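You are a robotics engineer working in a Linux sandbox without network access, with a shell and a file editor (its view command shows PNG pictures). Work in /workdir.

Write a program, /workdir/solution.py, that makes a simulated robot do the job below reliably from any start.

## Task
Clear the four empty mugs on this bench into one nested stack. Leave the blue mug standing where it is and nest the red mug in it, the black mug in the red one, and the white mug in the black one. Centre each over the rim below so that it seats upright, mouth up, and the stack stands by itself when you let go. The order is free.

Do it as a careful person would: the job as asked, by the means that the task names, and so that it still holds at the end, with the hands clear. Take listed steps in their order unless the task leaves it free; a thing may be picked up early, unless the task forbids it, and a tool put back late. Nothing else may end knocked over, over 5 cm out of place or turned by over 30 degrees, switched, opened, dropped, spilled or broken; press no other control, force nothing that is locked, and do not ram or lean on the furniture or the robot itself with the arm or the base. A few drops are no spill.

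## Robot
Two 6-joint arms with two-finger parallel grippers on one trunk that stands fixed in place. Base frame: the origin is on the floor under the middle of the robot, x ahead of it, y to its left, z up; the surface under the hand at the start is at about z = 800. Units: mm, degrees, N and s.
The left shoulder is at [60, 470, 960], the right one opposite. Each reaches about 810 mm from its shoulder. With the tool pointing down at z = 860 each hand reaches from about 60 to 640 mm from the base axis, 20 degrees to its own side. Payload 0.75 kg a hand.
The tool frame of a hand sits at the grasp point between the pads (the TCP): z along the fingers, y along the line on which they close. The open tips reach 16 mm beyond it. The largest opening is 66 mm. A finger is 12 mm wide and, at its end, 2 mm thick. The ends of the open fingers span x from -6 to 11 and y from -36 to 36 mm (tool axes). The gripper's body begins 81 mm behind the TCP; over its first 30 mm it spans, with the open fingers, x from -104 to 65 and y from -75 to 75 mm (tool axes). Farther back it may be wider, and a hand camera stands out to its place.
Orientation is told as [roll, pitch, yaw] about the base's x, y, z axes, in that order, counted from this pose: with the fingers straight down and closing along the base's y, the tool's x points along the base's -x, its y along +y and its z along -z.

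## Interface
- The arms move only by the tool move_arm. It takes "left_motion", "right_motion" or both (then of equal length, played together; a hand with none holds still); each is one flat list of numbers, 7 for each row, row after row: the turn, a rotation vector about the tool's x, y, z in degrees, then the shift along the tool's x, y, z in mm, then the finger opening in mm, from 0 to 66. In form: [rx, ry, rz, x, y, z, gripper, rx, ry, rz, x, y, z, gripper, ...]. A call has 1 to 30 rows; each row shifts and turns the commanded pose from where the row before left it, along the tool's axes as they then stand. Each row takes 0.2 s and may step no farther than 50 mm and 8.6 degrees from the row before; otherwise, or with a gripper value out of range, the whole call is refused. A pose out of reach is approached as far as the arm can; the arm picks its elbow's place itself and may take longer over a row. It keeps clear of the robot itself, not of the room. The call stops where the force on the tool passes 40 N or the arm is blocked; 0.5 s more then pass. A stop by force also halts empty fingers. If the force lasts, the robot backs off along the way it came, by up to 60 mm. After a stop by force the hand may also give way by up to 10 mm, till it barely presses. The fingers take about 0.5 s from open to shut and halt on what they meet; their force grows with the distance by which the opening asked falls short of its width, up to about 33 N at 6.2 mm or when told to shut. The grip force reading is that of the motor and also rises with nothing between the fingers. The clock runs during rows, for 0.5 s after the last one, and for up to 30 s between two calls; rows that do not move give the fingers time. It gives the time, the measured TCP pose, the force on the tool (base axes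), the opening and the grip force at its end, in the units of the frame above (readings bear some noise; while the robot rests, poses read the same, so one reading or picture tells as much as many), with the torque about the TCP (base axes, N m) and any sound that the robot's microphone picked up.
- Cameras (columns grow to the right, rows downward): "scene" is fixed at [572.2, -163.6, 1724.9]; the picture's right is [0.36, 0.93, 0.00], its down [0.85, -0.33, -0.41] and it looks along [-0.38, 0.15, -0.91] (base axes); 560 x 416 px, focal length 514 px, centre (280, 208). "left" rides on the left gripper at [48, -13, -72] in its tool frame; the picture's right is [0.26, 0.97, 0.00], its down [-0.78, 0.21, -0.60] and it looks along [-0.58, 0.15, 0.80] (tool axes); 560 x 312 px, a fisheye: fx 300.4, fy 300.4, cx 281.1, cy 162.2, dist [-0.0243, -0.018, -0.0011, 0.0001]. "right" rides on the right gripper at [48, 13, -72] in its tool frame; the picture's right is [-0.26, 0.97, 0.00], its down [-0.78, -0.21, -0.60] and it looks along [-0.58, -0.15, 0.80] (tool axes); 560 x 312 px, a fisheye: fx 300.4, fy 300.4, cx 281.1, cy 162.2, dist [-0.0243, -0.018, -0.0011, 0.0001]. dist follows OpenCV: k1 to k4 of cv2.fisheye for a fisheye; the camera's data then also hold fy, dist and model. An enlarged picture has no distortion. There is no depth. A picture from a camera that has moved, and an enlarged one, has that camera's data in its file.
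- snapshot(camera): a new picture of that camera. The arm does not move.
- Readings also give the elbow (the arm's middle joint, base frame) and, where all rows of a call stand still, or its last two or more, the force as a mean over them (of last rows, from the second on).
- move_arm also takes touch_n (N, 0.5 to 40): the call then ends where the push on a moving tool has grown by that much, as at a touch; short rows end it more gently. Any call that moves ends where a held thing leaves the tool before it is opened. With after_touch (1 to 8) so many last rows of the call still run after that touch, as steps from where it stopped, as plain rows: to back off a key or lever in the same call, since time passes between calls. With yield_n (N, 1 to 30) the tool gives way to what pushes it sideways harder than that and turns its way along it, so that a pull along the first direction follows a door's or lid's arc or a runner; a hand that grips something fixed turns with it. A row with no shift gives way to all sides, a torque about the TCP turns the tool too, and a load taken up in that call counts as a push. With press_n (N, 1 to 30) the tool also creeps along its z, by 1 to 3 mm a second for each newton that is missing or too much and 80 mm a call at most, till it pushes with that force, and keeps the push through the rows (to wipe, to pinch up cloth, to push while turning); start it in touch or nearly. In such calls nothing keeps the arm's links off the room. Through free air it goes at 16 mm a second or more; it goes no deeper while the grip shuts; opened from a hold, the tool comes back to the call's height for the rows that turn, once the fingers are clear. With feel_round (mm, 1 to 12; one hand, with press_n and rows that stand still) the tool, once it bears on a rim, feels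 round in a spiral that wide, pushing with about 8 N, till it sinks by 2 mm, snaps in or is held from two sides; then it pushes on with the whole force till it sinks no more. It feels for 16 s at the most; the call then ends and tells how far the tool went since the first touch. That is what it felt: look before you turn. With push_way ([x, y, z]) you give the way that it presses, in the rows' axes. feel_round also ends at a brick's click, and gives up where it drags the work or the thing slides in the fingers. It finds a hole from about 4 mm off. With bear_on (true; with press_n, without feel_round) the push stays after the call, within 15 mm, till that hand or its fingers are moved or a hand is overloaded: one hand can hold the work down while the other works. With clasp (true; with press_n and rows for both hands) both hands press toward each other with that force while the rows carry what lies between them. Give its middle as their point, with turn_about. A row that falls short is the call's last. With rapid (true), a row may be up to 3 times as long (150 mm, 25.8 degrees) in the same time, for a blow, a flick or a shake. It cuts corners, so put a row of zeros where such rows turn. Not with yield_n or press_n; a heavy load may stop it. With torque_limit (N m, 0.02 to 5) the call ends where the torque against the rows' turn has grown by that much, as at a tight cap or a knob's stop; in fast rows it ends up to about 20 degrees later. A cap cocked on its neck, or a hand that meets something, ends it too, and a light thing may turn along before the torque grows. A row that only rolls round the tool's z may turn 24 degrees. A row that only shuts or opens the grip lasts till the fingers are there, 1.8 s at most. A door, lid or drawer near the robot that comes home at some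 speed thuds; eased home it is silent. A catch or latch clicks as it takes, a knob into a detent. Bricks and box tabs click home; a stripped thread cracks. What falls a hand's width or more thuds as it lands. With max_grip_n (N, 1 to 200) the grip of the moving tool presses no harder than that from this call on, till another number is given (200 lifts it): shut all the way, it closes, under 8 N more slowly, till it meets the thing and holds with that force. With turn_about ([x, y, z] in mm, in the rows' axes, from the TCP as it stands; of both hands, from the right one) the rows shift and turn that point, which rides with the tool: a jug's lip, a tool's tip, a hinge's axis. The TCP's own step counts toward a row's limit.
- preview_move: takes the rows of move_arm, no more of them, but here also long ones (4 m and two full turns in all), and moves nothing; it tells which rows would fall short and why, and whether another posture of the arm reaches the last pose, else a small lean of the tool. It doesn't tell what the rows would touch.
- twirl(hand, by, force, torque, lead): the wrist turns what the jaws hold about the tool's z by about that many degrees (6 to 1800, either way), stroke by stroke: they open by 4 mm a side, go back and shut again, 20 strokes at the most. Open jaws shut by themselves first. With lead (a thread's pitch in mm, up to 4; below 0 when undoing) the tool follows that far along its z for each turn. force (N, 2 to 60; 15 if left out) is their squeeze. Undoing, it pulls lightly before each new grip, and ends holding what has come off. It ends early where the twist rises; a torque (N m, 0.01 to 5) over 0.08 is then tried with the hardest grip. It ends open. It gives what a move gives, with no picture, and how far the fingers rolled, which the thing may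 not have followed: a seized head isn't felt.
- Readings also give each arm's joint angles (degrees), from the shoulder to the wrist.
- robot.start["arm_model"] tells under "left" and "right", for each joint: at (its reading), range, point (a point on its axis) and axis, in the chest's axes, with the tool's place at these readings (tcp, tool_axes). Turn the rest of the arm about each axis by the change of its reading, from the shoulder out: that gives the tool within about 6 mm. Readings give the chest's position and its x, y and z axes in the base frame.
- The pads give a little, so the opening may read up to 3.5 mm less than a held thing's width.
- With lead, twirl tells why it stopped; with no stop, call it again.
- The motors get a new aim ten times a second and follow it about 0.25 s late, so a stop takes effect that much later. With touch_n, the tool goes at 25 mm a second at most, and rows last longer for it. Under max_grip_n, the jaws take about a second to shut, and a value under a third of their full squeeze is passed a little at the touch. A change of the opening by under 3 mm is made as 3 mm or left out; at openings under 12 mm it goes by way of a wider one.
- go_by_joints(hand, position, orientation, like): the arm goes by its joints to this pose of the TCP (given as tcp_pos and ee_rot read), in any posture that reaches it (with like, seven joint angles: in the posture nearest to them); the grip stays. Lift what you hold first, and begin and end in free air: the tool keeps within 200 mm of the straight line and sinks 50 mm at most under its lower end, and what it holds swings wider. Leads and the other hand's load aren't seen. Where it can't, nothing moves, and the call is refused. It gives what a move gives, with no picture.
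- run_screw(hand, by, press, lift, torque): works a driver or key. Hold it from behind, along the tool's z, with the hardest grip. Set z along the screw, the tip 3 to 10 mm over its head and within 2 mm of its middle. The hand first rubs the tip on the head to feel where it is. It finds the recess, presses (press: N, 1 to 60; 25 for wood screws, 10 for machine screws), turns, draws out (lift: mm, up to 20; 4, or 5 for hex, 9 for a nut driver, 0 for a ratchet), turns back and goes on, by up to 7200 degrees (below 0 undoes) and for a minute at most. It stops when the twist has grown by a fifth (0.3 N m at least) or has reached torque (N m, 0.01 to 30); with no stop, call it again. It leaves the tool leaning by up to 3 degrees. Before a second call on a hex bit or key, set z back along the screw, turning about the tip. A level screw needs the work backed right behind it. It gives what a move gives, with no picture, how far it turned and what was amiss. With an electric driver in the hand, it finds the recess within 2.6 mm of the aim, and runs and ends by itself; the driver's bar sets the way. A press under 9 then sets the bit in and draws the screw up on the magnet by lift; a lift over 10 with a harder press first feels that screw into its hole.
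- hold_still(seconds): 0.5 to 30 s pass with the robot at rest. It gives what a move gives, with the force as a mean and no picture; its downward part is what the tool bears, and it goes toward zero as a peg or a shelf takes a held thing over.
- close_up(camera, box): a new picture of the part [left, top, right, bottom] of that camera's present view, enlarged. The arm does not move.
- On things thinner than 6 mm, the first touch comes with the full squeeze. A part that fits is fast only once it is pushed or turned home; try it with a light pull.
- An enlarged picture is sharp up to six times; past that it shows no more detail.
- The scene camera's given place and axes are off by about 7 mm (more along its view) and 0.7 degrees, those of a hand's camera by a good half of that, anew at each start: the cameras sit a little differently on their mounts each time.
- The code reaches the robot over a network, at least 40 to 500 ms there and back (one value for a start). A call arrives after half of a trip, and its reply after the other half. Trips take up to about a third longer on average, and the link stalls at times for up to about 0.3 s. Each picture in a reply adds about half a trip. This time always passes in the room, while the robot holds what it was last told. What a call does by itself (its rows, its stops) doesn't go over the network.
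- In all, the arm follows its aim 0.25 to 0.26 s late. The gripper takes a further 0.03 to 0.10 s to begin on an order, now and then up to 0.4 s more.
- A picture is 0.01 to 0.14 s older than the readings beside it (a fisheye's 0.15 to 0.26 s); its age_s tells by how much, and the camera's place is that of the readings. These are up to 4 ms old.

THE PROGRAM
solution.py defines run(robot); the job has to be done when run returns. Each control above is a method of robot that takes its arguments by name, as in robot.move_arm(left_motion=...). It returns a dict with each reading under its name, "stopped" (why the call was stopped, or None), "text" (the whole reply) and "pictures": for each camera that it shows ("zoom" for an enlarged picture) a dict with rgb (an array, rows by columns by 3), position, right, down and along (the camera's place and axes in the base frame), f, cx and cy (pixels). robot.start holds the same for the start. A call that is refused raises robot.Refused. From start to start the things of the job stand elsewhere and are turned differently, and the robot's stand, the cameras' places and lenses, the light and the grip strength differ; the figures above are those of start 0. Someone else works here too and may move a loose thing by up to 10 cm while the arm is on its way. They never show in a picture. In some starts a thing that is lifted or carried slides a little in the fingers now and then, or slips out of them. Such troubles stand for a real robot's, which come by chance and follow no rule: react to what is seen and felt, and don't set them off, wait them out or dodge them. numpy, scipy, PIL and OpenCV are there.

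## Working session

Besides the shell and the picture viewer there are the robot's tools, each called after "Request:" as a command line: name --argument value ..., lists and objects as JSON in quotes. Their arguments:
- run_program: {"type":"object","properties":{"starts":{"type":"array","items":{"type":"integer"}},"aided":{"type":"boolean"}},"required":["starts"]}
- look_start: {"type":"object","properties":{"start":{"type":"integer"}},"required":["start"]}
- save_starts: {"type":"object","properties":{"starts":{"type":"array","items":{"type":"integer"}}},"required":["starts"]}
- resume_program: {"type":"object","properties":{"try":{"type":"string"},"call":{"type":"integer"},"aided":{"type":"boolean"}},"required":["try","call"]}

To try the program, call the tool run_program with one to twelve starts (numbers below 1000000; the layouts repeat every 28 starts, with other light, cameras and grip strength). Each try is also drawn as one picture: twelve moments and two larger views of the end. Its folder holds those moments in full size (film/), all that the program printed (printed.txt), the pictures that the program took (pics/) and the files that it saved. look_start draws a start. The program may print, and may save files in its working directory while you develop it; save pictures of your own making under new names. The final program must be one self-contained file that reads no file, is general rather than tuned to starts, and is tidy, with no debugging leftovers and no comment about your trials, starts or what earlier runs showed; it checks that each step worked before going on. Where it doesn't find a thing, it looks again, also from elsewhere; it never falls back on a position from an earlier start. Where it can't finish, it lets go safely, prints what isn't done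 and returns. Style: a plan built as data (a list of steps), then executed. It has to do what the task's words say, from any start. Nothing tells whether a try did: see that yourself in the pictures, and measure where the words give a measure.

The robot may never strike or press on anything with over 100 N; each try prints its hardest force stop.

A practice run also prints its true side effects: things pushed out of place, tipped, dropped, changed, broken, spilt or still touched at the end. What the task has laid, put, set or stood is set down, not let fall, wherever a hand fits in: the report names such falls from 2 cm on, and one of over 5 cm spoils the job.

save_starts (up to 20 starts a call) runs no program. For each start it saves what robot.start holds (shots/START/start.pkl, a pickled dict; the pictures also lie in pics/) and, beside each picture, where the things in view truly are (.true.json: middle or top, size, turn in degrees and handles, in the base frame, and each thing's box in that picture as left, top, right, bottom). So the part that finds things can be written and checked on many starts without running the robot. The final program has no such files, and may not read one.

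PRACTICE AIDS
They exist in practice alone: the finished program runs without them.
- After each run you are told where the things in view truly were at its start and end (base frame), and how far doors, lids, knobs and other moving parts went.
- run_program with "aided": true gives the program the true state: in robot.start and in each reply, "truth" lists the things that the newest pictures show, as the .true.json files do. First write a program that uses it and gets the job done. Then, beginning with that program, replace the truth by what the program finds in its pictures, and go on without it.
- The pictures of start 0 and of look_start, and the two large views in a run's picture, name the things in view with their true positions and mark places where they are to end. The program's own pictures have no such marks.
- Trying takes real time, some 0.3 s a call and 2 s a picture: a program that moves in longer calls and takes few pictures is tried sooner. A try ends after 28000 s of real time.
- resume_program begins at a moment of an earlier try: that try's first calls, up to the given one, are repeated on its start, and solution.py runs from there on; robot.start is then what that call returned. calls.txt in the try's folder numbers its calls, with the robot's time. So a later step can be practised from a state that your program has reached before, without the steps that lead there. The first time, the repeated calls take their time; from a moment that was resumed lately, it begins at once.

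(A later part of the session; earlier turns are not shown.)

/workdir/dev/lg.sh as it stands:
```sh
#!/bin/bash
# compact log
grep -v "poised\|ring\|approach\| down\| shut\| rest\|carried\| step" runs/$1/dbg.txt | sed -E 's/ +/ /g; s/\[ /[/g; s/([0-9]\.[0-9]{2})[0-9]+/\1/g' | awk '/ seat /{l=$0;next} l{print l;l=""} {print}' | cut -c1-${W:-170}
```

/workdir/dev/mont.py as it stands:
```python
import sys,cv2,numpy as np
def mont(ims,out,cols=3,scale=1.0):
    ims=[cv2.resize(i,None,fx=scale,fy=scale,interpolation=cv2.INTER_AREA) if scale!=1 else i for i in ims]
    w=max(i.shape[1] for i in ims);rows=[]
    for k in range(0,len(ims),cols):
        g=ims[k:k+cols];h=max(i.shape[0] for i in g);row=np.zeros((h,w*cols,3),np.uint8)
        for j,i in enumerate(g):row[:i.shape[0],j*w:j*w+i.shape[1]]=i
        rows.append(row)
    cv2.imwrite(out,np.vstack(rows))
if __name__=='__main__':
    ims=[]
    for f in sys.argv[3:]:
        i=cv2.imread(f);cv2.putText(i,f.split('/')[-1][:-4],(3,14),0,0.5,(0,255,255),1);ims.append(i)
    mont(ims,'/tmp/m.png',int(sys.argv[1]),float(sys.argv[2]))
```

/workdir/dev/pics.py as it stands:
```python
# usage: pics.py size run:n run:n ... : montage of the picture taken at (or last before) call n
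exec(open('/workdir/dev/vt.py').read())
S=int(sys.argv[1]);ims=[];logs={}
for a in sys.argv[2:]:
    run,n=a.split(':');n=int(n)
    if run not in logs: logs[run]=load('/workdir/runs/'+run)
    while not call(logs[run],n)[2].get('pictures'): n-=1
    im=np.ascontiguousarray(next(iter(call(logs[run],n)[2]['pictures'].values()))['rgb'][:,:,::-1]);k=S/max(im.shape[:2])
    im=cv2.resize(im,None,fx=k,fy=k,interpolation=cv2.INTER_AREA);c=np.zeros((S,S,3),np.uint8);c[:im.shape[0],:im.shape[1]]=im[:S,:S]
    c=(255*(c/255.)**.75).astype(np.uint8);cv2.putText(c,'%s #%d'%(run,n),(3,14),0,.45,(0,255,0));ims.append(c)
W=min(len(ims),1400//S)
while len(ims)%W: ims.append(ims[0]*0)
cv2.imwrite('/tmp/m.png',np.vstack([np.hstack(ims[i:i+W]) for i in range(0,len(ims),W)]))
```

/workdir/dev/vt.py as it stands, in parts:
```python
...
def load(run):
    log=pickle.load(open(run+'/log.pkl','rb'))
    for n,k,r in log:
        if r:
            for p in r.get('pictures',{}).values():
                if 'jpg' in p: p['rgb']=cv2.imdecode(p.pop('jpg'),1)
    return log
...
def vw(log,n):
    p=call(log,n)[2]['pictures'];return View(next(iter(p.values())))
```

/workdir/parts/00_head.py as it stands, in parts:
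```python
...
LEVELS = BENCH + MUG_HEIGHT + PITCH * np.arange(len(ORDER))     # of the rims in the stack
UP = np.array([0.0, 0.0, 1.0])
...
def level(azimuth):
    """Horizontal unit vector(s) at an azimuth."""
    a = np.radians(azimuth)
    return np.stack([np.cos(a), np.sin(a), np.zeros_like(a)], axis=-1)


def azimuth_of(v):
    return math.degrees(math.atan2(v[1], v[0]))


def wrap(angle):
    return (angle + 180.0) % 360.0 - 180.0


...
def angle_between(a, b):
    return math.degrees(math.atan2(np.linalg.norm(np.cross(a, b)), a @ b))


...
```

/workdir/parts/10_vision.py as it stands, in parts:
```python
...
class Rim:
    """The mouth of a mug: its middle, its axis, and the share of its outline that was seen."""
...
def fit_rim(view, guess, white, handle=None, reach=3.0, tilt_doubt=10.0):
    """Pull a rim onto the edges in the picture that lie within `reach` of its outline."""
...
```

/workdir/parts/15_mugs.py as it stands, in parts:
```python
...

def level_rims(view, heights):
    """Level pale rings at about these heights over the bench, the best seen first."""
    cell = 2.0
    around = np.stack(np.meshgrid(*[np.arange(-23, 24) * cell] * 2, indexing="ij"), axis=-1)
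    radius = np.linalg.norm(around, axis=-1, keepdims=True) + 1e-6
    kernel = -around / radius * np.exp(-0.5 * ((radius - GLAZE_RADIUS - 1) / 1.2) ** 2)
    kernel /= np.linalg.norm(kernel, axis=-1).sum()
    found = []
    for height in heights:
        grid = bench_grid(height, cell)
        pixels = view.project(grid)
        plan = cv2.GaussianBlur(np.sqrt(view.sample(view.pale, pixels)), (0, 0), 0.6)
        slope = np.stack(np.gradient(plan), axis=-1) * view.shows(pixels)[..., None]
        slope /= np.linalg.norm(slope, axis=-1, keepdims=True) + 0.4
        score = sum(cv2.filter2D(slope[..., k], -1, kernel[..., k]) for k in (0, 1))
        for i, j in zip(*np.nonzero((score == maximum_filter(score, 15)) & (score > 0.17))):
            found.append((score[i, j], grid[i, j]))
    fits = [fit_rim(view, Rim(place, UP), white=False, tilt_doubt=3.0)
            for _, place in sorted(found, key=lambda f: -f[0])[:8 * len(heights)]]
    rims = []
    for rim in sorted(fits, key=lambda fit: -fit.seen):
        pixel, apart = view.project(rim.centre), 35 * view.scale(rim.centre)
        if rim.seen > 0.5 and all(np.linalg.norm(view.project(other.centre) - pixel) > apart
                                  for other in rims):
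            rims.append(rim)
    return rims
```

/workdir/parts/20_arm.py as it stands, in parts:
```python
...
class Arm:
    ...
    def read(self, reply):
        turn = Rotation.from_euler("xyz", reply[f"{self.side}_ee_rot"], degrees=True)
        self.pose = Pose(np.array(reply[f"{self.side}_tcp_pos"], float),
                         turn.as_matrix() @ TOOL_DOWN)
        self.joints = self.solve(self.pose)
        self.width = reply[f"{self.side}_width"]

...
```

Request:
run_program --starts '[2,101,102,103,104,105,106,107]' --aided true

```text
start 2: the program ran to its end; ended at 471 s after 278 calls; force stops 0; side effects: none; picture: runs/028_start2/film.png
truly, at the start (base frame, mm): mug middle [359.0, 204.0, 847.0], turned -30.0 degrees; mug middle [379.0, 30.0, 847.0], turned 17.0 degrees; mug middle [523.0, 24.0, 847.0], turned 92.0 degrees; mug middle [453.0, -200.0, 847.0], turned 26.0 degrees; blue second plug middle [602.0, 208.0, 807.0], turned 0.0 degrees; blue first plug middle [677.0, 218.0, 807.0], turned 0.0 degrees; blue patch lead middle [640.0, 63.0, 804.0]; rehearsal cassette middle [607.0, -150.0, 805.0], turned -89.0 degrees; microphone lead middle [639.0, 431.0, 805.0]
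truly, at the end (base frame, mm): mug middle [361.0, 7.0, 938.0], turned -93.0 degrees; mug middle [379.0, 30.0, 847.0], turned 17.0 degrees; mug middle [356.0, 40.0, 1030.0], turned 101.0 degrees; mug middle [349.0, 39.0, 1121.0], turned 120.0 degrees
truly, parts that move: session bench purple drawer slides from 0 (shut) to 340 (open) mm: 0 at the start, 0 to 0 on the way, 0 at the end; session bench black drawer slides from 0 (shut) to 340 (open) mm: 0 at the start, 0 to 0 on the way, 0 at the end; lead tester power switch turns from 0 (shut) to 50 (open) degrees: -0 at the start, -0 to -0 on the way, -0 at the end; lead tester test button slides from 0 (shut) to 3 (open) mm: -0 at the start, -0 to -0 on the way, -0 at the end; session bench grey drawer slides from 0 (shut) to 340 (open) mm: 0 at the start, 0 to 0 on the way, 0 at the end; television remote mute button slides from 0 (shut) to 3 (open) mm: -0 at the start, -0 to -0 on the way, -0 at the end
Setback: the left arm was stopped (stopped in row 6 (left hand): the held thing left the tool; the commanded pose is now the measured one).
Setback: the white mug has to stand elsewhere first.
Setback: the right arm was stopped (stopped in row 5 (right hand): the held thing left the tool; the commanded pose is now the measured one).
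The four mugs stand in one stack.

start 101: the program ran to its end; ended at 324 s after 186 calls; force stops 0; side effects: none; picture: runs/028_start101/film.png
truly, at the start (base frame, mm): mug middle [420.0, 232.0, 847.0], turned 169.0 degrees; mug middle [304.0, -72.0, 847.0], turned 87.0 degrees; mug middle [454.0, 86.0, 847.0], turned 135.0 degrees; mug middle [398.0, -216.0, 847.0], turned 33.0 degrees; blue second plug middle [552.0, 158.0, 807.0], turned 0.0 degrees; rehearsal cassette middle [557.0, -200.0, 805.0], turned -89.0 degrees; session bench purple drawer middle [406.0, -30.0, 678.0], slid to 0.0 (shut 0.0, open 340.0); blue patch lead middle [590.0, 13.0, 804.0]
truly, at the end (base frame, mm): mug middle [288.0, -100.0, 939.0], turned -145.0 degrees; mug middle [304.0, -72.0, 847.0], turned 87.0 degrees; mug middle [285.0, -88.0, 1030.0], turned 169.0 degrees; mug middle [319.0, -92.0, 1122.0], turned 3.0 degrees; red foam windscreen middle [552.0, -475.0, 835.0]
truly, parts that move: session bench purple drawer slides from 0 (shut) to 340 (open) mm: 0 at the start, 0 to 0 on the way, 0 at the end; session bench black drawer slides from 0 (shut) to 340 (open) mm: 0 at the start, 0 to 0 on the way, 0 at the end; lead tester test button slides from 0 (shut) to 3 (open) mm: -0 at the start, -0 to -0 on the way, -0 at the end; headphone amplifier power switch turns from 0 (shut) to 50 (open) degrees: -0 at the start, -0 to -0 on the way, -0 at the end
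The four mugs stand in one stack.

start 102: the program ran to its end; ended at 456 s after 261 calls; force stops 0; side effects: none; picture: runs/028_start102/film.png
truly, at the start (base frame, mm): mug middle [297.0, 82.0, 847.0], turned 173.0 degrees; mug middle [356.0, -66.0, 847.0], turned -80.0 degrees; mug middle [476.0, 6.0, 847.0], turned -84.0 degrees; mug middle [354.0, -235.0, 847.0], turned 154.0 degrees; rehearsal cassette middle [557.0, -200.0, 805.0], turned -89.0 degrees; blue second plug middle [552.0, 158.0, 807.0], turned 0.0 degrees; old drive middle [607.0, -360.0, 873.0], turned -90.0 degrees; blue patch lead middle [590.0, 13.0, 804.0]; blank cassette middle [647.0, -210.0, 805.0], turned -86.0 degrees; session bench purple drawer middle [406.0, -30.0, 678.0], slid to 0.0 (shut 0.0, open 340.0); blue first plug middle [627.0, 168.0, 807.0], turned 0.0 degrees
truly, at the end (base frame, mm): mug middle [341.0, -35.0, 938.0], turned 132.0 degrees; mug middle [356.0, -66.0, 847.0], turned -80.0 degrees; mug middle [355.0, -64.0, 1030.0], turned -75.0 degrees; mug middle [354.0, -30.0, 1122.0], turned 76.0 degrees; red foam windscreen middle [552.0, -475.0, 835.0]; green preamp end plug middle [537.0, 552.0, 810.0], turned 0.0 degrees
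truly, parts that move: session bench purple drawer slides from 0 (shut) to 340 (open) mm: 0 at the start, 0 to 0 on the way, 0 at the end; session bench black drawer slides from 0 (shut) to 340 (open) mm: 0 at the start, 0 to 0 on the way, 0 at the end; lead tester test button slides from 0 (shut) to 3 (open) mm: -0 at the start, -0 to -0 on the way, -0 at the end; headphone amplifier power switch turns from 0 (shut) to 50 (open) degrees: -0 at the start, -0 to -0 on the way, -0 at the end; lead tester power switch turns from 0 (shut) to 50 (open) degrees: -0 at the start, -0 to -0 on the way, -0 at the end; television remote mute button slides from 0 (shut) to 3 (open) mm: -0 at the start, -0 to -0 on the way, -0 at the end; cassette record key slides from 0 (shut) to 3 (open) mm: -0 at the start, -0 to -0 on the way, -0 at the end
Setback: the left arm was stopped (stopped in row 5 (left hand): the held thing left the tool; the commanded pose is now the measured one).
The four mugs stand in one stack.

start 103: the program ran to its end; ended at 308 s after 172 calls; force stops 0; side effects: none; picture: runs/028_start103/film.png
truly, at the start (base frame, mm): mug middle [401.0, 261.0, 847.0], turned 33.0 degrees; mug middle [322.0, -14.0, 847.0], turned 56.0 degrees; mug middle [471.0, -14.0, 847.0], turned -71.0 degrees; mug middle [416.0, -155.0, 847.0], turned 9.0 degrees; blue second plug middle [552.0, 158.0, 807.0], turned 0.0 degrees; rehearsal cassette middle [557.0, -200.0, 805.0], turned -89.0 degrees; blue first plug middle [627.0, 168.0, 807.0], turned 0.0 degrees; blue patch lead middle [590.0, 13.0, 804.0]; session bench purple drawer middle [406.0, -30.0, 678.0], slid to 0.0 (shut 0.0, open 340.0); microphone lead middle [589.0, 381.0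, 805.0]
truly, at the end (base frame, mm): mug middle [326.0, -41.0, 939.0], turned -40.0 degrees; mug middle [322.0, -14.0, 847.0], turned 56.0 degrees; mug middle [325.0, -42.0, 1030.0], turned -48.0 degrees; mug middle [329.0, -37.0, 1122.0], turned -24.0 degrees; red foam windscreen middle [552.0, -475.0, 835.0]
truly, parts that move: session bench purple drawer slides from 0 (shut) to 340 (open) mm: 0 at the start, 0 to 0 on the way, 0 at the end; session bench black drawer slides from 0 (shut) to 340 (open) mm: 0 at the start, 0 to 0 on the way, 0 at the end; green microphone end plug release tab turns from 0 (shut) to 9 (open) degrees: -0 at the start, -0 to -0 on the way, -0 at the end; television remote mute button slides from 0 (shut) to 3 (open) mm: -0 at the start, -0 to -0 on the way, -0 at the end; lead tester test button slides from 0 (shut) to 3 (open) mm: -0 at the start, -0 to -0 on the way, -0 at the end; lead tester power switch turns from 0 (shut) to 50 (open) degrees: -0 at the start, -0 to -0 on the way, -0 at the end
The four mugs stand in one stack.

start 104: the program ran to its end; ended at 316 s after 160 calls; force stops 0; side effects: none; picture: runs/028_start104/film.png
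truly, at the start (base frame, mm): mug middle [384.0, 92.0, 847.0], turned -13.0 degrees; mug middle [286.0, -72.0, 847.0], turned 175.0 degrees; mug middle [475.0, -93.0, 847.0], turned 88.0 degrees; mug middle [366.0, -243.0, 847.0], turned 147.0 degrees; blue second plug middle [552.0, 108.0, 807.0], turned 0.0 degrees; rehearsal cassette middle [557.0, -250.0, 805.0], turned -89.0 degrees; blue patch lead middle [590.0, -37.0, 804.0]; blue first plug middle [627.0, 118.0, 807.0], turned 0.0 degrees; session bench purple drawer middle [406.0, -80.0, 678.0], slid to 0.0 (shut 0.0, open 340.0)
truly, at the end (base frame, mm): mug middle [309.0, -92.0, 939.0], turned -76.0 degrees; mug middle [286.0, -72.0, 847.0], turned 175.0 degrees; mug middle [300.0, -58.0, 1030.0], turned 106.0 degrees; mug middle [310.0, -56.0, 1121.0], turned 75.0 degrees; red foam windscreen middle [552.0, -525.0, 835.0]
truly, parts that move: session bench purple drawer slides from 0 (shut) to 340 (open) mm: 0 at the start, 0 to 0 on the way, 0 at the end; session bench black drawer slides from 0 (shut) to 340 (open) mm: 0 at the start, 0 to 0 on the way, 0 at the end; lead tester power switch turns from 0 (shut) to 50 (open) degrees: -0 at the start, -0 to -0 on the way, -0 at the end; lead tester test button slides from 0 (shut) to 3 (open) mm: -0 at the start, -0 to -0 on the way, -0 at the end; cassette record key slides from 0 (shut) to 3 (open) mm: -0 at the start, -0 to -0 on the way, -0 at the end
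The four mugs stand in one stack.

start 105: the program ran to its end; ended at 392 s after 280 calls; force stops 0; side effects: none; picture: runs/028_start105/film.png
truly, at the start (base frame, mm): mug middle [439.0, 200.0, 847.0], turned -122.0 degrees; mug middle [346.0, -60.0, 847.0], turned 179.0 degrees; mug middle [532.0, -7.0, 847.0], turned -88.0 degrees; mug middle [462.0, -227.0, 847.0], turned 167.0 degrees; blue second plug middle [602.0, 158.0, 807.0], turned 0.0 degrees
truly, at the end (base frame, mm): mug middle [368.0, -79.0, 938.0], turned -77.0 degrees; mug middle [346.0, -60.0, 847.0], turned -180.0 degrees; mug middle [359.0, -83.0, 1030.0], turned -112.0 degrees; mug middle [357.0, -51.0, 1122.0], turned 119.0 degrees
truly, parts that move: session bench black drawer slides from 0 (shut) to 340 (open) mm: 0 at the start, 0 to 0 on the way, 0 at the end; session bench purple drawer slides from 0 (shut) to 340 (open) mm: 0 at the start, 0 to 0 on the way, 0 at the end; lead tester test button slides from 0 (shut) to 3 (open) mm: -0 at the start, -0 to -0 on the way, -0 at the end; television remote power button slides from 0 (shut) to 3 (open) mm: -0 at the start, -0 to -0 on the way, -0 at the end; cassette record key slides from 0 (shut) to 3 (open) mm: -0 at the start, -0 to -0 on the way, -0 at the end; cassette play key slides from 0 (shut) to 3 (open) mm: -0 at the start, -0 to -0 on the way, -0 at the end; lead tester power switch turns from 0 (shut) to 50 (open) degrees: -0 at the start, -0 to -0 on the way, -0 at the end
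The four mugs stand in one stack.

start 106: the program ran to its end; ended at 1657 s after 1113 calls; force stops 0; side effects: none; picture: runs/028_start106/film.png
truly, at the start (base frame, mm): mug middle [335.0, 197.0, 847.0], turned 43.0 degrees; mug middle [295.0, -56.0, 847.0], turned -123.0 degrees; mug middle [442.0, -70.0, 847.0], turned 55.0 degrees; mug middle [434.0, -308.0, 847.0], turned -133.0 degrees; blue second plug middle [552.0, 158.0, 807.0], turned 0.0 degrees; rehearsal cassette middle [557.0, -200.0, 805.0], turned -89.0 degrees; session bench purple drawer middle [406.0, -30.0, 678.0], slid to 0.0 (shut 0.0, open 340.0); blue patch lead middle [590.0, 13.0, 804.0]
truly, at the end (base frame, mm): mug middle [290.0, -30.0, 938.0], turned 143.0 degrees; mug middle [295.0, -56.0, 847.0], turned -123.0 degrees; mug middle [321.0, -37.0, 1031.0], turned 11.0 degrees; mug middle [284.0, -39.0, 1121.0], turned 171.0 degrees; red foam windscreen middle [552.0, -475.0, 835.0]; green preamp end plug middle [537.0, 552.0, 810.0], turned 0.0 degrees
truly, parts that move: session bench purple drawer slides from 0 (shut) to 340 (open) mm: 0 at the start, 0 to 0 on the way, 0 at the end; session bench black drawer slides from 0 (shut) to 340 (open) mm: 0 at the start, 0 to 0 on the way, 0 at the end; lead tester power switch turns from 0 (shut) to 50 (open) degrees: -0 at the start, -0 to -0 on the way, -0 at the end; television remote mute button slides from 0 (shut) to 3 (open) mm: -0 at the start, -0 to -0 on the way, -0 at the end; television remote source button slides from 0 (shut) to 3 (open) mm: -0 at the start, -0 to -0 on the way, -0 at the end; television remote power button slides from 0 (shut) to 3 (open) mm: -0 at the start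, -0 to -0 on the way, -0 at the end
Setback: not found: the blue mug, the red mug, the black mug, the white mug.
Setback: not found: the blue mug, the red mug, the black mug, the white mug.
Setback: not found: the blue mug, the red mug, the black mug, the white mug.
Setback: not found: the blue mug, the red mug, the black mug, the white mug.
Setback: not found: the blue mug, the red mug, the black mug, the white mug.
Setback: not found: the blue mug, the red mug, the black mug, the white mug.
Setback: not found: the blue mug, the red mug, the black mug, the white mug.
Setback: not found: the blue mug, the red mug, the black mug, the white mug.
Setback: not found: the blue mug, the red mug, the black mug, the white mug.
Setback: not found: the blue mug, the red mug, the black mug, the white mug.
Setback: not found: the blue mug, the red mug, the black mug, the white mug.
Setback: not found: the blue mug, the red mug, the black mug, the white mug.
Setback: not found: the blue mug, the red mug, the black mug, the white mug.
Setback: not found: the blue mug, the red mug, the black mug, the white mug.
Not done, or not seen to be: the white mug in the stack.

start 107: the program ran to its end; ended at 276 s after 167 calls; force stops 0; side effects: none; picture: runs/028_start107/film.png
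truly, at the start (base frame, mm): mug middle [345.0, 246.0, 847.0], turned -9.0 degrees; mug middle [335.0, -35.0, 847.0], turned -30.0 degrees; mug middle [485.0, -7.0, 847.0], turned 89.0 degrees; mug middle [425.0, -203.0, 847.0], turned 164.0 degrees; blue second plug middle [552.0, 158.0, 807.0], turned 0.0 degrees; rehearsal cassette middle [557.0, -200.0, 805.0], turned -89.0 degrees; session bench purple drawer middle [406.0, -30.0, 678.0], slid to 0.0 (shut 0.0, open 340.0); blue patch lead middle [590.0, 13.0, 804.0]
truly, at the end (base frame, mm): mug middle [318.0, -44.0, 939.0], turned -93.0 degrees; mug middle [334.0, -35.0, 847.0], turned -30.0 degrees; mug middle [319.0, -7.0, 1030.0], turned 84.0 degrees; mug middle [311.0, -7.0, 1121.0], turned 111.0 degrees; red foam windscreen middle [552.0, -475.0, 835.0]
truly, parts that move: session bench purple drawer slides from 0 (shut) to 340 (open) mm: 0 at the start, 0 to 0 on the way, 0 at the end; session bench black drawer slides from 0 (shut) to 340 (open) mm: 0 at the start, 0 to 0 on the way, 0 at the end; green microphone end plug release tab turns from 0 (shut) to 9 (open) degrees: -0 at the start, -0 to -0 on the way, -0 at the end; lead tester power switch turns from 0 (shut) to 50 (open) degrees: -0 at the start, -0 to -0 on the way, -0 at the end; lead tester test button slides from 0 (shut) to 3 (open) mm: -0 at the start, -0 to -0 on the way, -0 at the end; cassette record key slides from 0 (shut) to 3 (open) mm: -0 at the start, -0 to -0 on the way, -0 at the end; cassette play key slides from 0 (shut) to 3 (open) mm: -0 at the start, -0 to -0 on the way, -0 at the end
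The four mugs stand in one stack.
```

```bash
cd /workdir; awk '/SETBACK/{exit} {print}' runs/028_start106/dbg.txt | sed -E 's/ +/ /g; s/\[ /[/g; s/([0-9]\.[0-9]{2})[0-9]+/\1/g' | awk '/opened/{buf=""} {buf=buf"\n"$0} END{print buf}' | cut -c1-140 | head -30; grep -n snapshot runs/028_start106/calls.txt | sed -n 14,26p | tr '\n' ';'; echo; W=130 dev/lg.sh 028_start105 | tail -22
```

```text
217 325.0 opened 0 tcp [321.9 -75.4 1170. ] w15.7 F[8. 14. 9.]
218 325.0 seat off [0.1 -0.4 -0.7] tilt [-0.5 0.3] seen0.78 tcp [321.9 -75.4 1170. ] w15.7 F[8. 14. 9.] T:(305 -41 985 t1) (302 -40 1078 t1)
221 329.3 seat off [0.2 -0.9 -0.6] tilt [-0.5 0.5] seen0.94 tcp [320.6 -76.4 1233.3] w29.6 F[-9. -17. -19.] 
226 342.6 ring scene black [305.6 -32. 1096.7] 0.62
227 342.6 rest [183.9 -125. 839. ] 90.0 115.00 0.49 
228 342.6 rest [383.3 -361.7 839. ] 90.0 -3.00 0.10 
229 342.6 rest [232.3 -98.7 839. ] 90.0 -61.0 0.50 
230 342.6 rest [235.3 -101.2 839. ] 90.0 133.0 0.51 
231 342.6 rest [482.4 -242.6 839. ] 90.0 8.0 0.16 
232 342.6 rest [191.8 -132.1 860. ] 43.0 -43.00 0.47 
233 342.6 rest [175.8 -126.4 860. ] 43.0 46.0 0.40 
234 342.6 rest [381.5 -412.4 839. ] 90.0 -2.0 0.16 
235 342.6 rest [540.5 -290.4 839. ] 90.0 -4.0 0.26 
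236 342.6 rest [181. -147.6 839. ] 90.0 -175.00 0.40 
237 342.6 rest [390.9 -373.1 860. ] 43.0 -86.00 0.13 
238 342.6 rest [541.6 -363.1 839. ] 90.0 4.00 0.26 
242 364.8 ring left white [716.5 -318.5 954.2] 0.26
243 364.8 ring left white [539. 147.7 1100.2] 0.15
244 364.8 ring left white [761.1 -247.2 931.6] 0.22
245 364.8 ring left white [701.9 -183. 908.2] 0.20
246 364.8 ring left white [371.7 -510.6 863.3] 0.15
247 364.8 ring left black [266. -201.1 994.7] 0.32
248 364.8 ring left black [301.5 -309.6 964.1] 0.17
251 370.4 ring left white [862. -342.1 884.2] 0.21
252 370.4 ring left white [403.7 -65.3 1041.8] 1.00
253 370.4 ring left white [618. 118.3 1096.6] 0.26
257 383.3 ring left white [656.7 -179.6 936.6] 0.24
258 383.3 ring left white [610.1 -137.8 1009.5] 0.27
259 383.3 ring left white [527.6 45.4 1106.6] 0.45
176:176 258.3 s snapshot;182:182 263.9 s snapshot;190:190 281.4 s snapshot;193:193 283.5 s snapshot;205:205 311.6 s snapshot;225:225 342.7 s snapshot;241:241 364.9 s snapshot;250:250 370.5 s snapshot;256:256 383.4 s snapshot;261:261 388.4 s snapshot;269:269 403.8 s snapshot;276:276 418.7 s snapshot;282:282 424.5 s snapshot;
 70 109.2 seat off [-0.4 -1.6 2.2] tilt [-0.1 0.4] seen0.81 tcp [385.4 -41.9 993. ] w4.4 F[1. -3. 5.] T:(363 -61 989 t1) (365 -60 
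 71 111.6 opened 0 tcp [385. -41.9 992.5] w16.4 F[-0. -1. -0.]
 76 114.6 seat off [-1.3 4. -0.4] tilt [1.4 -4.6] seen0.81 tcp [387.8 -43.3 988.3] w16.4 F[-10. 15. -3.] 
 81 124.5 watch seen1.00 0.99 [355.6 -62.8 901. ] [355.7 -62.8 900.9] [2.4 -1. ] [2.3 -1. ]
 91 136.5 seat off [0.6 -1. 0.1] tilt [0.3 0.3] seen0.81 tcp [387.6 -42.1 987.9] w4.6 F[2. -7. 8.] T:(365 -60 987 t1) (365 -61 895
 92 138.3 opened 0 tcp [388.2 -42.3 987.3] w15.6 F[3. -6. 5.]
 96 142.6 seat off [-0.8 4. -0.5] tilt [1. -4.7] seen0.97 tcp [387.7 -40.7 1064.7] w29.6 F[-1. 2. -9.] 
168 225.4 survey black [531 9 895] h274 t0 white [488 -230 895] h168 t0 red [363 -67 986] h284 t4 
169 232.3 choose left 45.0 1 -10.0 -40.0 goal [363.9 -70.5 1075.9] cost9.3
180 250.2 lifted tcp [539.3 37.1 924.6] w8.0 F[4. -8. -9.]
187 265.8 watch seen1.00 1.00 [356.8 -69.1 988.8] [357. -69.3 988.9] [3.7 -5.3] [3.6 -5.2]
200 279.2 seat off [0.1 -1.8 1.7] tilt [0.1 0.2] seen0.79 tcp [387.5 -46.3 1071.5] w7.9 F[0. -3. 6.] T:(366 -64 1078 t1)
201 280.8 opened 0 tcp [387.7 -46.7 1070.4] w15.8 F[2. -7. 6.]
205 285.0 seat off [0.1 -2.2 1.5] tilt [0.1 0.1] seen0.99 tcp [387.6 -45.8 1127.7] w29.9 F[-11. 24. -13.] 
223 297.7 survey black [362 -68 1076] h250 t0 white [476 -234 895] h166 t0 
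223 297.7 choose right 45.0 -1 70.0 40.0 goal [361.8 -68.2 1166.5] cost7.9
234 327.1 lifted tcp [521.1 -238.6 926.8] w4.8 F[5. 0. -11.]
241 344.5 watch seen0.99 0.96 [367.5 -66.3 1069.1] [367.6 -66.5 1068.7] [-1.3 -1.3] [-1.4 -1.3]
256 360.1 seat off [0.2 0.1 2. ] tilt [-0.4 0.1] seen0.80 tcp [392. -102.2 1164.2] w4.2 F[15. 19. 11.] T:(366 -65 1077 t0) (366 -6
257 362.0 opened 0 tcp [391. -102.9 1166.8] w16.2 F[9. 11. 5.]
261 366.7 seat off [-0.5 0.7 2.1] tilt [-0.1 -0.3] seen0.98 tcp [390.1 -105.4 1239.3] w30.2 F[12. 13. 14.] 
280 379.7 survey white [362 -69 1166] h118 t0 
```

```bash
cd /workdir; python dev/pics.py 460 028_start106:225 028_start106:226 028_start106:252 028_start105:96 028_start105:76 028_start105:101; W=200 dev/lg.sh 028_start105 | head -22 | cut -c1-175; grep -n "ring" runs/028_start105/dbg.txt | sed -n 1,8p; grep -c "ring" runs/028_start105/dbg.txt; echo; W=150 dev/lg.sh 028_start106 | grep -c opened
```

```text
 8 8.7 survey red [450 215 895] h238 t0 black [532 10 895] h274 t0 blue [365 -61 895] h180 t0 white [479 -233 895] h166 t0 T:(449 216 894 t0) (364 -60 894 t0) (531 11 894 t0) 
 8 8.7 choose left 35.0 1 -80.0 -50.0 goal [364.8 -61.2 985.5] cost7.0
 16 33.5 lifted tcp [481.9 216.4 912.3] w12.1 F[-1. 0. -9.]
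 23 48.9 watch seen0.99 0.99 [355.9 -62.2 900.9] [355.9 -62.5 901.2] [2.3 -1. ] [2.3 -1. ]
 32 58.5 seat off [1.7 -0.7 2.8] tilt [0. 0.3] seen0.80 tcp [387.5 -39.5 996. ] w4.6 F[1. -3. 4.] T:(365 -60 990 t1)
 33 60.2 opened 0 tcp [388.2 -40.4 996. ] w15.6 F[3. -6. 5.]
 38 63.0 seat off [-0.9 4.1 -0.7] tilt [1.5 -4.8] seen0.78 tcp [391. -40.5 991.8] w15.6 F[-7. 13. -0.] 
 43 72.9 watch seen1.00 0.99 [356.1 -62.5 900.9] [356.2 -62.5 900.8] [2.4 -1. ] [2.3 -1. ]
 51 83.8 seat off [-1.7 -1.6 3.2] tilt [0. 0.4] seen0.81 tcp [384.5 -40.9 995. ] w4.1 F[-1. 3. 2.] T:(362 -61 989 t1)
 52 85.5 opened 0 tcp [386.3 -40.7 995.3] w16.2 F[-0. 1. 2.]
 57 88.5 seat off [-1.8 -0.9 -0.1] tilt [2.6 4.4] seen0.82 tcp [385. -38.8 989.4] w16.1 F[1. -1. 4.] 
 62 98.4 watch seen1.00 0.99 [355.8 -62.5 900.8] [355.9 -62.6 900.9] [2.4 -1. ] [2.3 -1. ]
 70 109.2 seat off [-0.4 -1.6 2.2] tilt [-0.1 0.4] seen0.81 tcp [385.4 -41.9 993. ] w4.4 F[1. -3. 5.] T:(363 -61 989 t1) (365 -60 895 t0)
 71 111.6 opened 0 tcp [385. -41.9 992.5] w16.4 F[-0. -1. -0.]
 76 114.6 seat off [-1.3 4. -0.4] tilt [1.4 -4.6] seen0.81 tcp [387.8 -43.3 988.3] w16.4 F[-10. 15. -3.] 
 81 124.5 watch seen1.00 0.99 [355.6 -62.8 901. ] [355.7 -62.8 900.9] [2.4 -1. ] [2.3 -1. ]
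 91 136.5 seat off [0.6 -1. 0.1] tilt [0.3 0.3] seen0.81 tcp [387.6 -42.1 987.9] w4.6 F[2. -7. 8.] T:(365 -60 987 t1) (365 -61 895 t1)
 92 138.3 opened 0 tcp [388.2 -42.3 987.3] w15.6 F[3. -6. 5.]
 96 142.6 seat off [-0.8 4. -0.5] tilt [1. -4.7] seen0.97 tcp [387.7 -40.7 1064.7] w29.6 F[-1. 2. -9.] 
168 225.4 survey black [531 9 895] h274 t0 white [488 -230 895] h168 t0 red [363 -67 986] h284 t4 
169 232.3 choose left 45.0 1 -10.0 -40.0 goal [363.9 -70.5 1075.9] cost9.3
180 250.2 lifted tcp [539.3 37.1 924.6] w8.0 F[4. -8. -9.]
1:  8   8.7 ring scene white [ 260.8  307.3 1213.7] 0.14
47:104 155.8 ring scene white [ 260.7  306.  1216.5] 0.11
57:116 170.8 ring left black [540.3   5.4 910.6] 1.00
58:117 170.8 ring left red [368.6 -69.  993.7] 0.89
59:118 170.8 ring left white [ 785.8 -241.6  951.5] 0.10
60:119 170.8 ring left white [ 585.1 -651.2  911.2] 0.16
61:120 170.8 ring left white [ 666.4 -192.2  865.7] 0.23
62:121 170.8 ring left red [ 586.5 -177.8  862.1] 0.20
44

4
```

View /tmp/m.png

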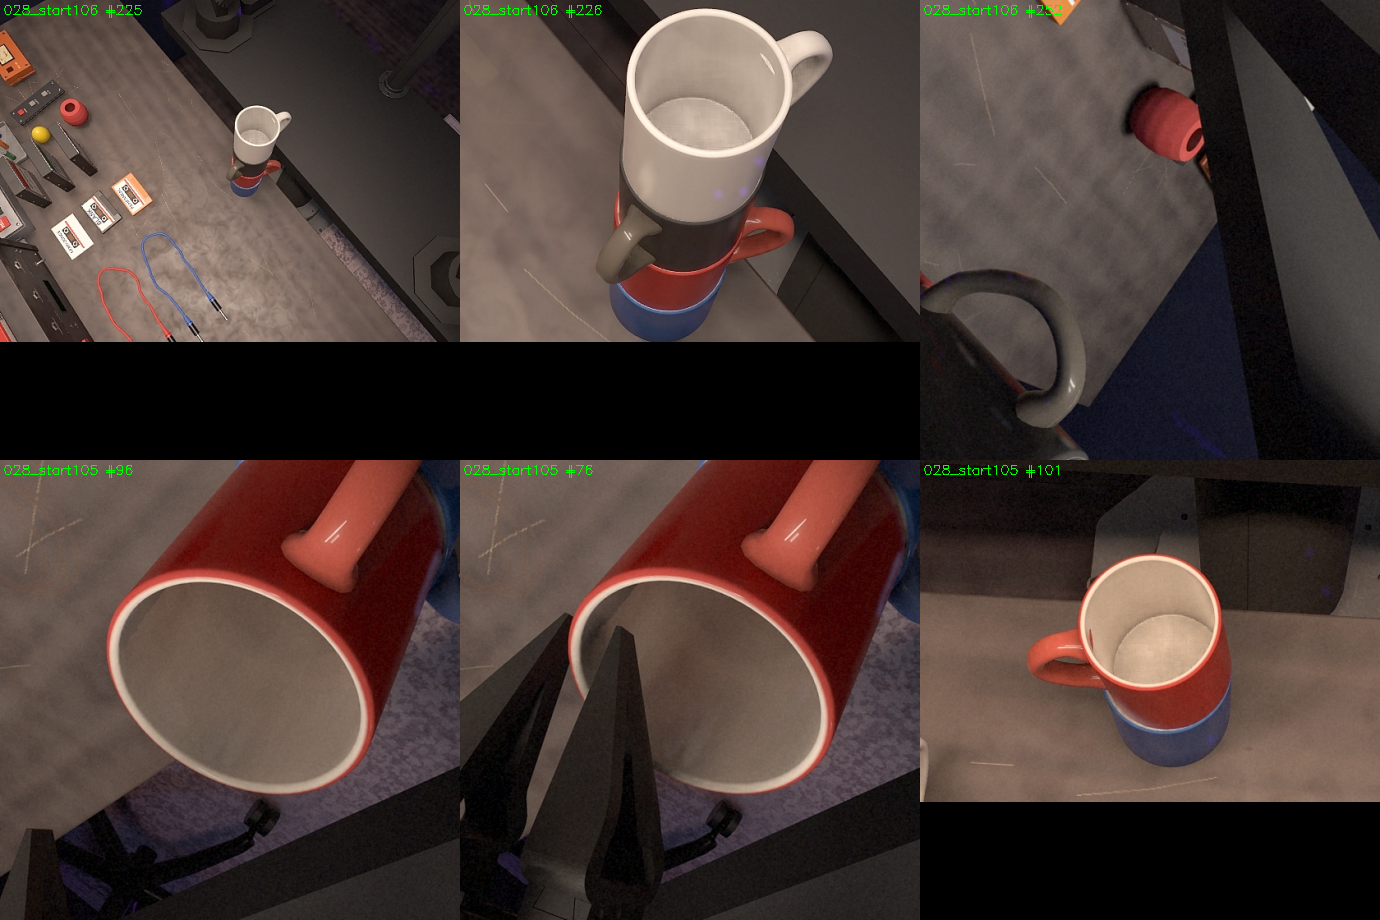

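```bash
cd /workdir; sed -n 1,40p dev/vt.py | cut -c1-220; sed -n 100,235p parts/10_vision.py
```

```text
import sys,pickle,time,glob,json
sys.path.insert(0,'/workdir/dev')
exec(''.join(open(f).read() for f in sorted(glob.glob('/workdir/parts/*.py'))))
from mont import mont
np.set_printoptions(precision=2,suppress=True,linewidth=200)
def draw(view,rims,white=None,im=None,col=(0,255,0)):
    if im is None: im=np.ascontiguousarray(view.rgb[:,:,::-1].astype(np.uint8))
    for i,r in enumerate(rims):
        if r is None: continue
        p=view.project(sharp_edges(view,r.centre,r.axis,spokes(r.axis,48),bool(white and white[i]))[0])
        for x,y in p:
            if abs(x)<5000 and abs(y)<5000: cv2.circle(im,(int(x*16),int(y*16)),14,col,-1,cv2.LINE_AA,4)
    return im
def truth_rims(things):
    out=[]
    for t in things:
        if t['name']=='mug':
            out.append((np.array(t['centre'])-19*level(t['yaw'])+[0,0,47.6],t['yaw'],t['tilt']))
    return out
def load(run):
    log=pickle.load(open(run+'/log.pkl','rb'))
    for n,k,r in log:
        if r:
            for p in r.get('pictures',{}).values():
                if 'jpg' in p: p['rgb']=cv2.imdecode(p.pop('jpg'),1)
    return log
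def call(log,n):
    return [e for e in log[1:] if not e[0].startswith('note')][n-1]
def vw(log,n):
    p=call(log,n)[2]['pictures'];return View(next(iter(p.values())))

    def pushed(self, pivot, angle, slide=0.0):
        turn = spin(2, angle)
        return Mug(Rim(pivot + turn @ (self.rim.centre - pivot) + slide, turn @ self.rim.axis),
                   self.handle + angle)


def sharp_edges(view, centre, axis, radial, white, handle=None):
    """Points on a mug's edges, the way in which the picture pales at each, and which are sharp.

    A coloured mug shows the border of its lining.  A white one has no such border, so the
    outlines of the rounded lip serve, the outer one behind and the inner one in front, and
    after these points come those on the outline of its body.
    """
    if handle is not None:
        long, short = level(handle + LONG_WAY + np.array([0, 90])) @ turn_onto(UP, axis).T
        radial = radial + OVALITY * radial @ (np.outer(long, long) - np.outer(short, short))
    ring = centre + (WALL_RADIUS * radial - LIP * axis if white else GLAZE_RADIUS * radial)
    sight = unit(view.eye - ring)
    rise, facing = sight @ axis, np.sum(sight * radial, axis=1)
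    outward = unit(rise[:, None] * radial - facing[:, None] * axis)
    if not white:
        return ring, -outward, np.full(len(ring), True)
    across = np.cross(axis, view.eye - centre)
    cosine = min(MUG_RADIUS / np.linalg.norm(across), 1.0)
    flanks = np.array([cosine * unit(np.cross(across, axis))
                       + sign * math.sqrt(1 - cosine ** 2) * unit(across) for sign in (1, -1)])
    body = centre + FLANK[:, :1] * flanks[:, None] - FLANK[:, 1:] * axis
    return (np.vstack([ring + LIP * outward, ring - LIP * outward, *body]),
            np.vstack([-outward, outward, -flanks.repeat(len(FLANK), axis=0)]),
            np.hstack([facing < 0.4 * rise, facing > -0.3 * rise, np.full(2 * len(FLANK), True)]))


def inward_normals(pixels):
    """Normals of a closed outline in the picture, pointing to its inside."""
    along = np.roll(pixels, -1, axis=0) - np.roll(pixels, 1, axis=0)
    normals = unit(np.stack([-along[:, 1], along[:, 0]], axis=1))
    return normals * np.sign(np.sum(normals * (pixels.mean(axis=0) - pixels)))


def fit_rim(view, guess, white, handle=None, reach=3.0, tilt_doubt=10.0):
    """Pull a rim onto the edges in the picture that lie within `reach` of its outline."""
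    scale = view.scale(guess.centre)
    blur = max(0.8, 0.2 * scale)
    doubt = np.array([40.0] * 3 + [math.radians(tilt_doubt)] * 2)
    swing = spokes(guess.axis, 4)[:2]
    start_radial = spokes(guess.axis, 144)
    state = np.zeros(5)

    def placed(s):
        turn = Rotation.from_rotvec(s[3:] @ swing)
        return guess.centre + s[:3], turn.apply(guess.axis), turn.apply(start_radial)

    def outline(s):
        return view.project(sharp_edges(view, *placed(s), white, handle)[0])

    for width in np.maximum(np.geomspace(reach, 0.45, 6) * scale, 1.0):
        points, paling, sharp = sharp_edges(view, *placed(state), white, handle)
        pixels = view.project(points)
        normals = unit(view.project(points + 0.1 * paling) - pixels)
        steps = np.arange(-2 * width - 3, 2 * width + 3.01, 0.5)
        across = pixels[:, None] + steps[None, :, None] * normals[:, None]
        sideways = 0.4 * scale * normals[:, None, ::-1] * [1, -1]
        profile = sum(view.sample(view.pale, across + k * sideways) for k in (-1, 0, 1)) / 3
        slope = 2 * gaussian_filter1d(profile, 2 * blur, axis=1, order=1)
        before, here, after = slope[:, :-2], slope[:, 1:-1], slope[:, 2:]
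        peaks = np.where((here >= before) & (here > after), np.maximum(here, 0), 0)
        best = np.argmax(peaks * np.exp(-0.5 * (steps[1:-1] / width) ** 2), axis=1)
        at = np.arange(len(best)), best
        bend = np.minimum(before[at] - 2 * here[at] + after[at], -1e-6)
        offset = steps[1:-1][best] + 0.25 * (before[at] - after[at]) / bend
        strength = np.clip((peaks[at] * blur - 2.0) / 6.0, 0, 4) * (sharp & view.shows(pixels))

        deltas = np.diag([0.1] * 3 + [0.002] * 2)
        jacobian = np.stack([np.sum((outline(state + d) - pixels) * normals, axis=1) / d.sum()
                             for d in deltas], axis=1)
        jacobian[np.abs(jacobian * deltas.diagonal()).max(axis=1) > 0.3 * scale] = 0
        change = np.zeros(5)
        for limit in np.geomspace(2.0, 0.8, 6) * width:
            miss = offset - jacobian @ change
            weight = strength * np.maximum(1 - (miss / limit) ** 2, 0) ** 2
            weighted = jacobian.T * weight / (0.3 * scale) ** 2
            change = np.linalg.solve(weighted @ jacobian + np.diag(doubt ** -2),
                                     weighted @ offset - state / doubt ** 2)
        state = state + change
    on_line = (np.abs(offset - jacobian @ change) < max(0.3 * scale, 0.6)) & (strength > 0.3)
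    rings = on_line[:len(start_radial) * (1 + white)].reshape(-1, len(start_radial))
    return Rim(*placed(state)[:2], float(rings.any(axis=0).mean()))


def rim_guesses(view, guess, spread, tilt, count=4):
    """The likeliest places of a pale ring within `spread` and `tilt` of a guess."""
    cell = 1.5
    shrink = 1 / max(cell * view.scale(guess.centre), 1.0)
    small = cv2.resize(np.sqrt(view.pale), None, fx=shrink, fy=shrink,
                       interpolation=cv2.INTER_AREA)
    small = cv2.GaussianBlur(small, (0, 0), 0.8)
    slope = np.stack(np.gradient(small)[::-1], axis=-1)
    slope /= np.linalg.norm(slope, axis=-1, keepdims=True) + 0.5
    sight = guess.centre - view.eye
    sides = spokes(unit(sight), 4)[:2]
    to_pixels = (view.project(guess.centre + sides) - view.project(guess.centre)) * shrink
    span = int(spread * np.abs(to_pixels).max()) + 1
    pad = span + 1
    slope = np.pad(slope, ((2 * pad, 2 * pad), (2 * pad, 2 * pad), (0, 0)))
    swing = spokes(guess.axis, 4)[:2]
    tilts = np.radians(np.linspace(-tilt, tilt, 2 * math.ceil(tilt / 5) + 1))
    stretch = min(spread / np.linalg.norm(sight), 0.2)
    depths = np.linspace(-stretch, stretch, 2 * math.ceil(stretch / 0.05) + 1)

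    shapes, scores = [], []
    for depth, a, b in itertools.product(depths, tilts, tilts):
        centre = guess.centre + depth * sight
        axis = unit(guess.axis + a * swing[0] + b * swing[1])
        pixels = view.project(centre + (GLAZE_RADIUS + 0.5) * spokes(axis, 40))
        normals = inward_normals(pixels)
        cells = np.round((pixels + 0.5) * shrink - 0.5).astype(int)
        cells = np.clip(cells, -pad, np.array(small.shape[::-1]) + pad - 1) + 2 * pad
        score = sum(slope[y - span:y + span + 1, x - span:x + span + 1] @ n
                    for (x, y), n in zip(cells, normals))
        shapes.append((centre, axis))
        scores.append(score)
    scores = np.array(scores)
    best = scores.max(axis=0)
    rows, columns = np.nonzero(best == maximum_filter(best, 5))
    guesses = []
    for k in np.argsort(-best[rows, columns])[:count]:
        centre, axis = shapes[np.argmax(scores[:, rows[k], columns[k]])]
        shift = np.linalg.solve(to_pixels.T, [columns[k] - span, rows[k] - span]) @ sides
        guesses.append(Rim(centre + shift, axis))
    return guesses
```

```bash
cd /workdir; cat > dev/tilts.py <<'E'
exec(open('/workdir/dev/vt.py').read())
import glob,os,re
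rows=[]
for d in sorted(glob.glob('/workdir/runs/0*_start*')):
    if int(os.path.basename(d)[:3])<int(sys.argv[1]) or not os.path.exists(d+'/log.pkl'): continue
    L=pickle.load(open(d+'/log.pkl','rb'));known={};want=False;pre=None
    for n,k,r in L:
        if r and r.get('truth'):
            for t in r['truth']:
                if t['name']=='mug':
                    lv=round((t['centre'][2]-847)/91.5)
                    c=np.array(t['centre'])-19*level(t['yaw'])
                    if t['tilt']<15: known[(lv,)+tuple((c[:2]//1e9))[:0] if lv else (0,int(c[0]),int(c[1]))]=(c,t['yaw'],t['tilt'])
        if n=='note:seat':
            if want:
                want=False
                up=max((k_ for k_ in known if k_[0]>0 and abs(known[k_][0][2]+47-k['top'][0][2])<45),default=None)
                if up:
                    c,y,t=known[up]
                    lows=[v for k_,v in known.items() if k_[0]==up[0]-1 and np.linalg.norm(v[0][:2]-c[:2])<20]
                    if lows: rows.append((os.path.basename(d),up[0],wrap(y-lows[-1][1]),angle_between(k['axis'],UP),wrap(azimuth_of(k['axis'])-y),np.linalg.norm(pre['off'][:2]),pre['off'][2],angle_between(pre['axis'],UP)))
            pre=k
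        if n=='note:opened': want=True
pickle.dump(rows,open('/tmp/tilts.pkl','wb'));print(len(rows))
R=np.array([r[1:] for r in rows])
for a in range(0,180,15):
    m=(R[:,1]%180>=a)&(R[:,1]%180<a+15);print(a,' '.join('%.1f'%v for v in np.sort(R[m,2])))
for r in rows:
    if r[3]>2.5: print(r[0],'lv%d rel%d tilt%.1f toward%d pre off%.1f gap%.1f t%.1f'%r[1:])
E
python dev/tilts.py 20
```

```text
62
0 0.2 0.3 0.7 0.7 0.8 1.0
15 0.3 0.3 0.6 4.2
30 0.5 0.9 1.0 2.4 5.4
45 0.2 0.3 0.6 0.7 1.5 3.4
60 2.7
75 0.2 0.4 0.4 1.1 1.2 2.1
90 0.1 4.7 4.9 4.9 5.0 10.2
105 0.2 0.3 0.4 1.5
120 0.2 1.0 1.4 1.9 2.0 2.7 4.0 4.2 4.3
135 0.1 0.2 0.7 2.0
150 0.6 1.1 1.1
165 0.2 0.3 0.4 0.4 0.8 0.8 1.0 1.0
022_start15 lv1 rel-57 tilt4.2 toward-33 pre off1.7 gap0.9 t0.3
023_start22 lv1 rel-88 tilt10.2 toward-27 pre off1.6 gap1.5 t0.5
027_start15 lv1 rel-52 tilt4.3 toward-7 pre off0.3 gap1.5 t0.4
027_start15 lv1 rel-52 tilt2.7 toward9 pre off1.8 gap3.2 t0.3
028_start101 lv1 rel126 tilt4.0 toward-22 pre off0.5 gap1.6 t0.1
028_start102 lv1 rel-151 tilt4.2 toward20 pre off0.9 gap0.5 t0.4
028_start102 lv1 rel-150 tilt5.4 toward26 pre off1.0 gap2.1 t0.4
028_start105 lv1 rel104 tilt5.0 toward4 pre off1.8 gap2.8 t0.3
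028_start105 lv1 rel104 tilt4.9 toward131 pre off2.3 gap3.2 t0.4
028_start105 lv1 rel103 tilt4.9 toward4 pre off1.6 gap2.2 t0.4
028_start105 lv1 rel103 tilt4.7 toward0 pre off1.1 gap0.1 t0.4
028_start106 lv2 rel-127 tilt3.4 toward13 pre off1.9 gap2.3 t0.1
028_start2 lv1 rel-110 tilt2.7 toward-20 pre off1.6 gap3.2 t0.5
```

```bash
cd /workdir; python dev/tilts.py 12 >/dev/null; python - <<'E'
import pickle,numpy as np
rows=pickle.load(open('/tmp/tilts.pkl','rb'))
for lv in (1,2,3):
    r=sorted([x for x in rows if x[1]==lv],key=lambda x:x[2])
    print(lv,' '.join('%d:%.1f%s'%(x[2],x[3],'(g%.0f)'%x[6] if x[3]>2.5 else '') for x in r))
E
python - <<'E'
exec(open('/workdir/dev/vt.py').read())
L=load('/workdir/runs/028_start106');v=vw(L,225)
print(v.eye)
import types
src=open('/workdir/parts/15_mugs.py').read()
a=src.index('def level_rims');exec(src[a:].replace("    rims = []\n    for rim in sorted(fits","    for (s,p),f in zip(sorted(found,key=lambda f:-f[0]),fits[:10]): print('%.2f'%s,p,f.centre,'%.2f'%f.seen)\n    rims = []\n    for rim in sorted(fits"))
print(level_rims(v,LEVELS))
z=vw(L,226)
for w in (False,True):
  for c in ([305.6,-32,1096.7],[303,-42,1168]):
    r=fit_rim(z,Rim(np.array(c),UP),w);print(w,r.centre,r.seen)
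E
```

```text
1 -180:4.9(g1) -172:1.1 -155:0.4 -151:4.2(g1) -150:5.4(g2) -148:2.4 -145:0.4 -143:0.4 -135:0.6 -134:0.7 -131:0.7 -110:2.7(g3) -101:0.2 -96:0.4 -94:1.1 -92:1.2 -91:2.1 -90:4.0(g3) -88:10.2(g2) -82:3.6(g-0) -76:0.6 -73:1.2 -63:0.4 -57:4.2(g1) -53:1.9 -53:0.2 -52:4.3(g2) -52:2.7(g3) -51:2.0 -48:0.4 8:0.3 12:0.6 37:1.0 53:0.9 78:0.7 84:3.6(g2) 103:4.9(g2) 103:4.7(g0) 104:5.0(g3) 104:4.9(g3) 109:1.5 110:0.2 110:0.3 126:4.0(g2) 128:1.0 169:1.0 170:0.5 177:0.5
2 -180:0.2 -179:0.3 -178:0.7 -176:0.7 -167:1.6 -166:0.8 -163:0.5 -162:0.3 -159:1.7 -146:0.8 -141:0.5 -136:0.9 -132:0.3 -127:3.4(g2) -118:0.7 -76:0.5 -48:0.3 -46:0.3 -46:1.4 -35:0.1 -12:2.6(g1) -8:0.4 -4:0.3 -3:3.1(g3) -2:1.1 -1:2.8(g2) -1:5.1(g1) 0:0.9 14:0.6 81:0.4 86:1.4 95:1.5 153:1.1 162:1.1 170:0.4 171:1.0 177:0.3
3 -170:1.0 -170:0.2 -166:3.1(g1) -131:3.3(g-0) -129:0.2 -112:0.3 -92:0.5 -90:0.2 -88:0.2 -86:2.9(g3) -83:0.1 -79:0.3 -31:2.0 -10:0.8 -7:1.0 -5:0.4 -1:1.9 1:0.5 2:1.0 24:0.3 27:0.6 33:1.5 52:5.7(g3) 52:1.5 66:0.7 147:0.7 148:0.2 160:0.6 173:0.8 174:0.2
[ 517.   138.3 1790.9]
0.59 [ 300.  -58. 1076.] [ 308.42  -50.64 1105.25] 0.74
0.38 [274.  -78.  985.5] [ 308.44  -50.61 1105.36] 0.73
0.35 [ 682. -132. 1076.] [ 671.83 -114.18 1122.23] 0.28
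0.34 [ 644. -138. 1076.] [ 645.74 -136.95 1075.68] 0.33
0.34 [ 252. -100.  895.] [279.18 -75.84 969.22] 0.52
0.29 [ 536. -132. 1076.] [ 536.27 -137.51 1058.73] 0.32
0.27 [ 672.  -102.  1166.5] [ 666.47  -89.66 1187.94] 0.21
0.26 [ 322.   -38.  1166.5] [ 311.06  -48.25 1122.63] 0.54
0.26 [ 624.  -172.   985.5] [ 621.01 -167.23  998.85] 0.31
0.26 [ 574. -132. 1076.] [ 579.12 -148.89 1025.55] 0.34
[Rim(centre=array([ 312.79,  -44.34, 1218.54]), axis=array([-0.06,  0.  ,  1.  ]), seen=0.9791666666666666), Rim(centre=array([ 308.42,  -50.64, 1105.25]), axis=array([-0.07, -0.09,  0.99]), seen=0.7361111111111112)]
False [ 288.76  -51.8  1030.63] 0.05555555555555555
False [ 347.53   -5.48 1306.18] 0.1597222222222222
True [ 299.39  -45.08 1066.83] 0.04861111111111111
True [ 290.47  -58.61 1130.26] 0.05555555555555555
```

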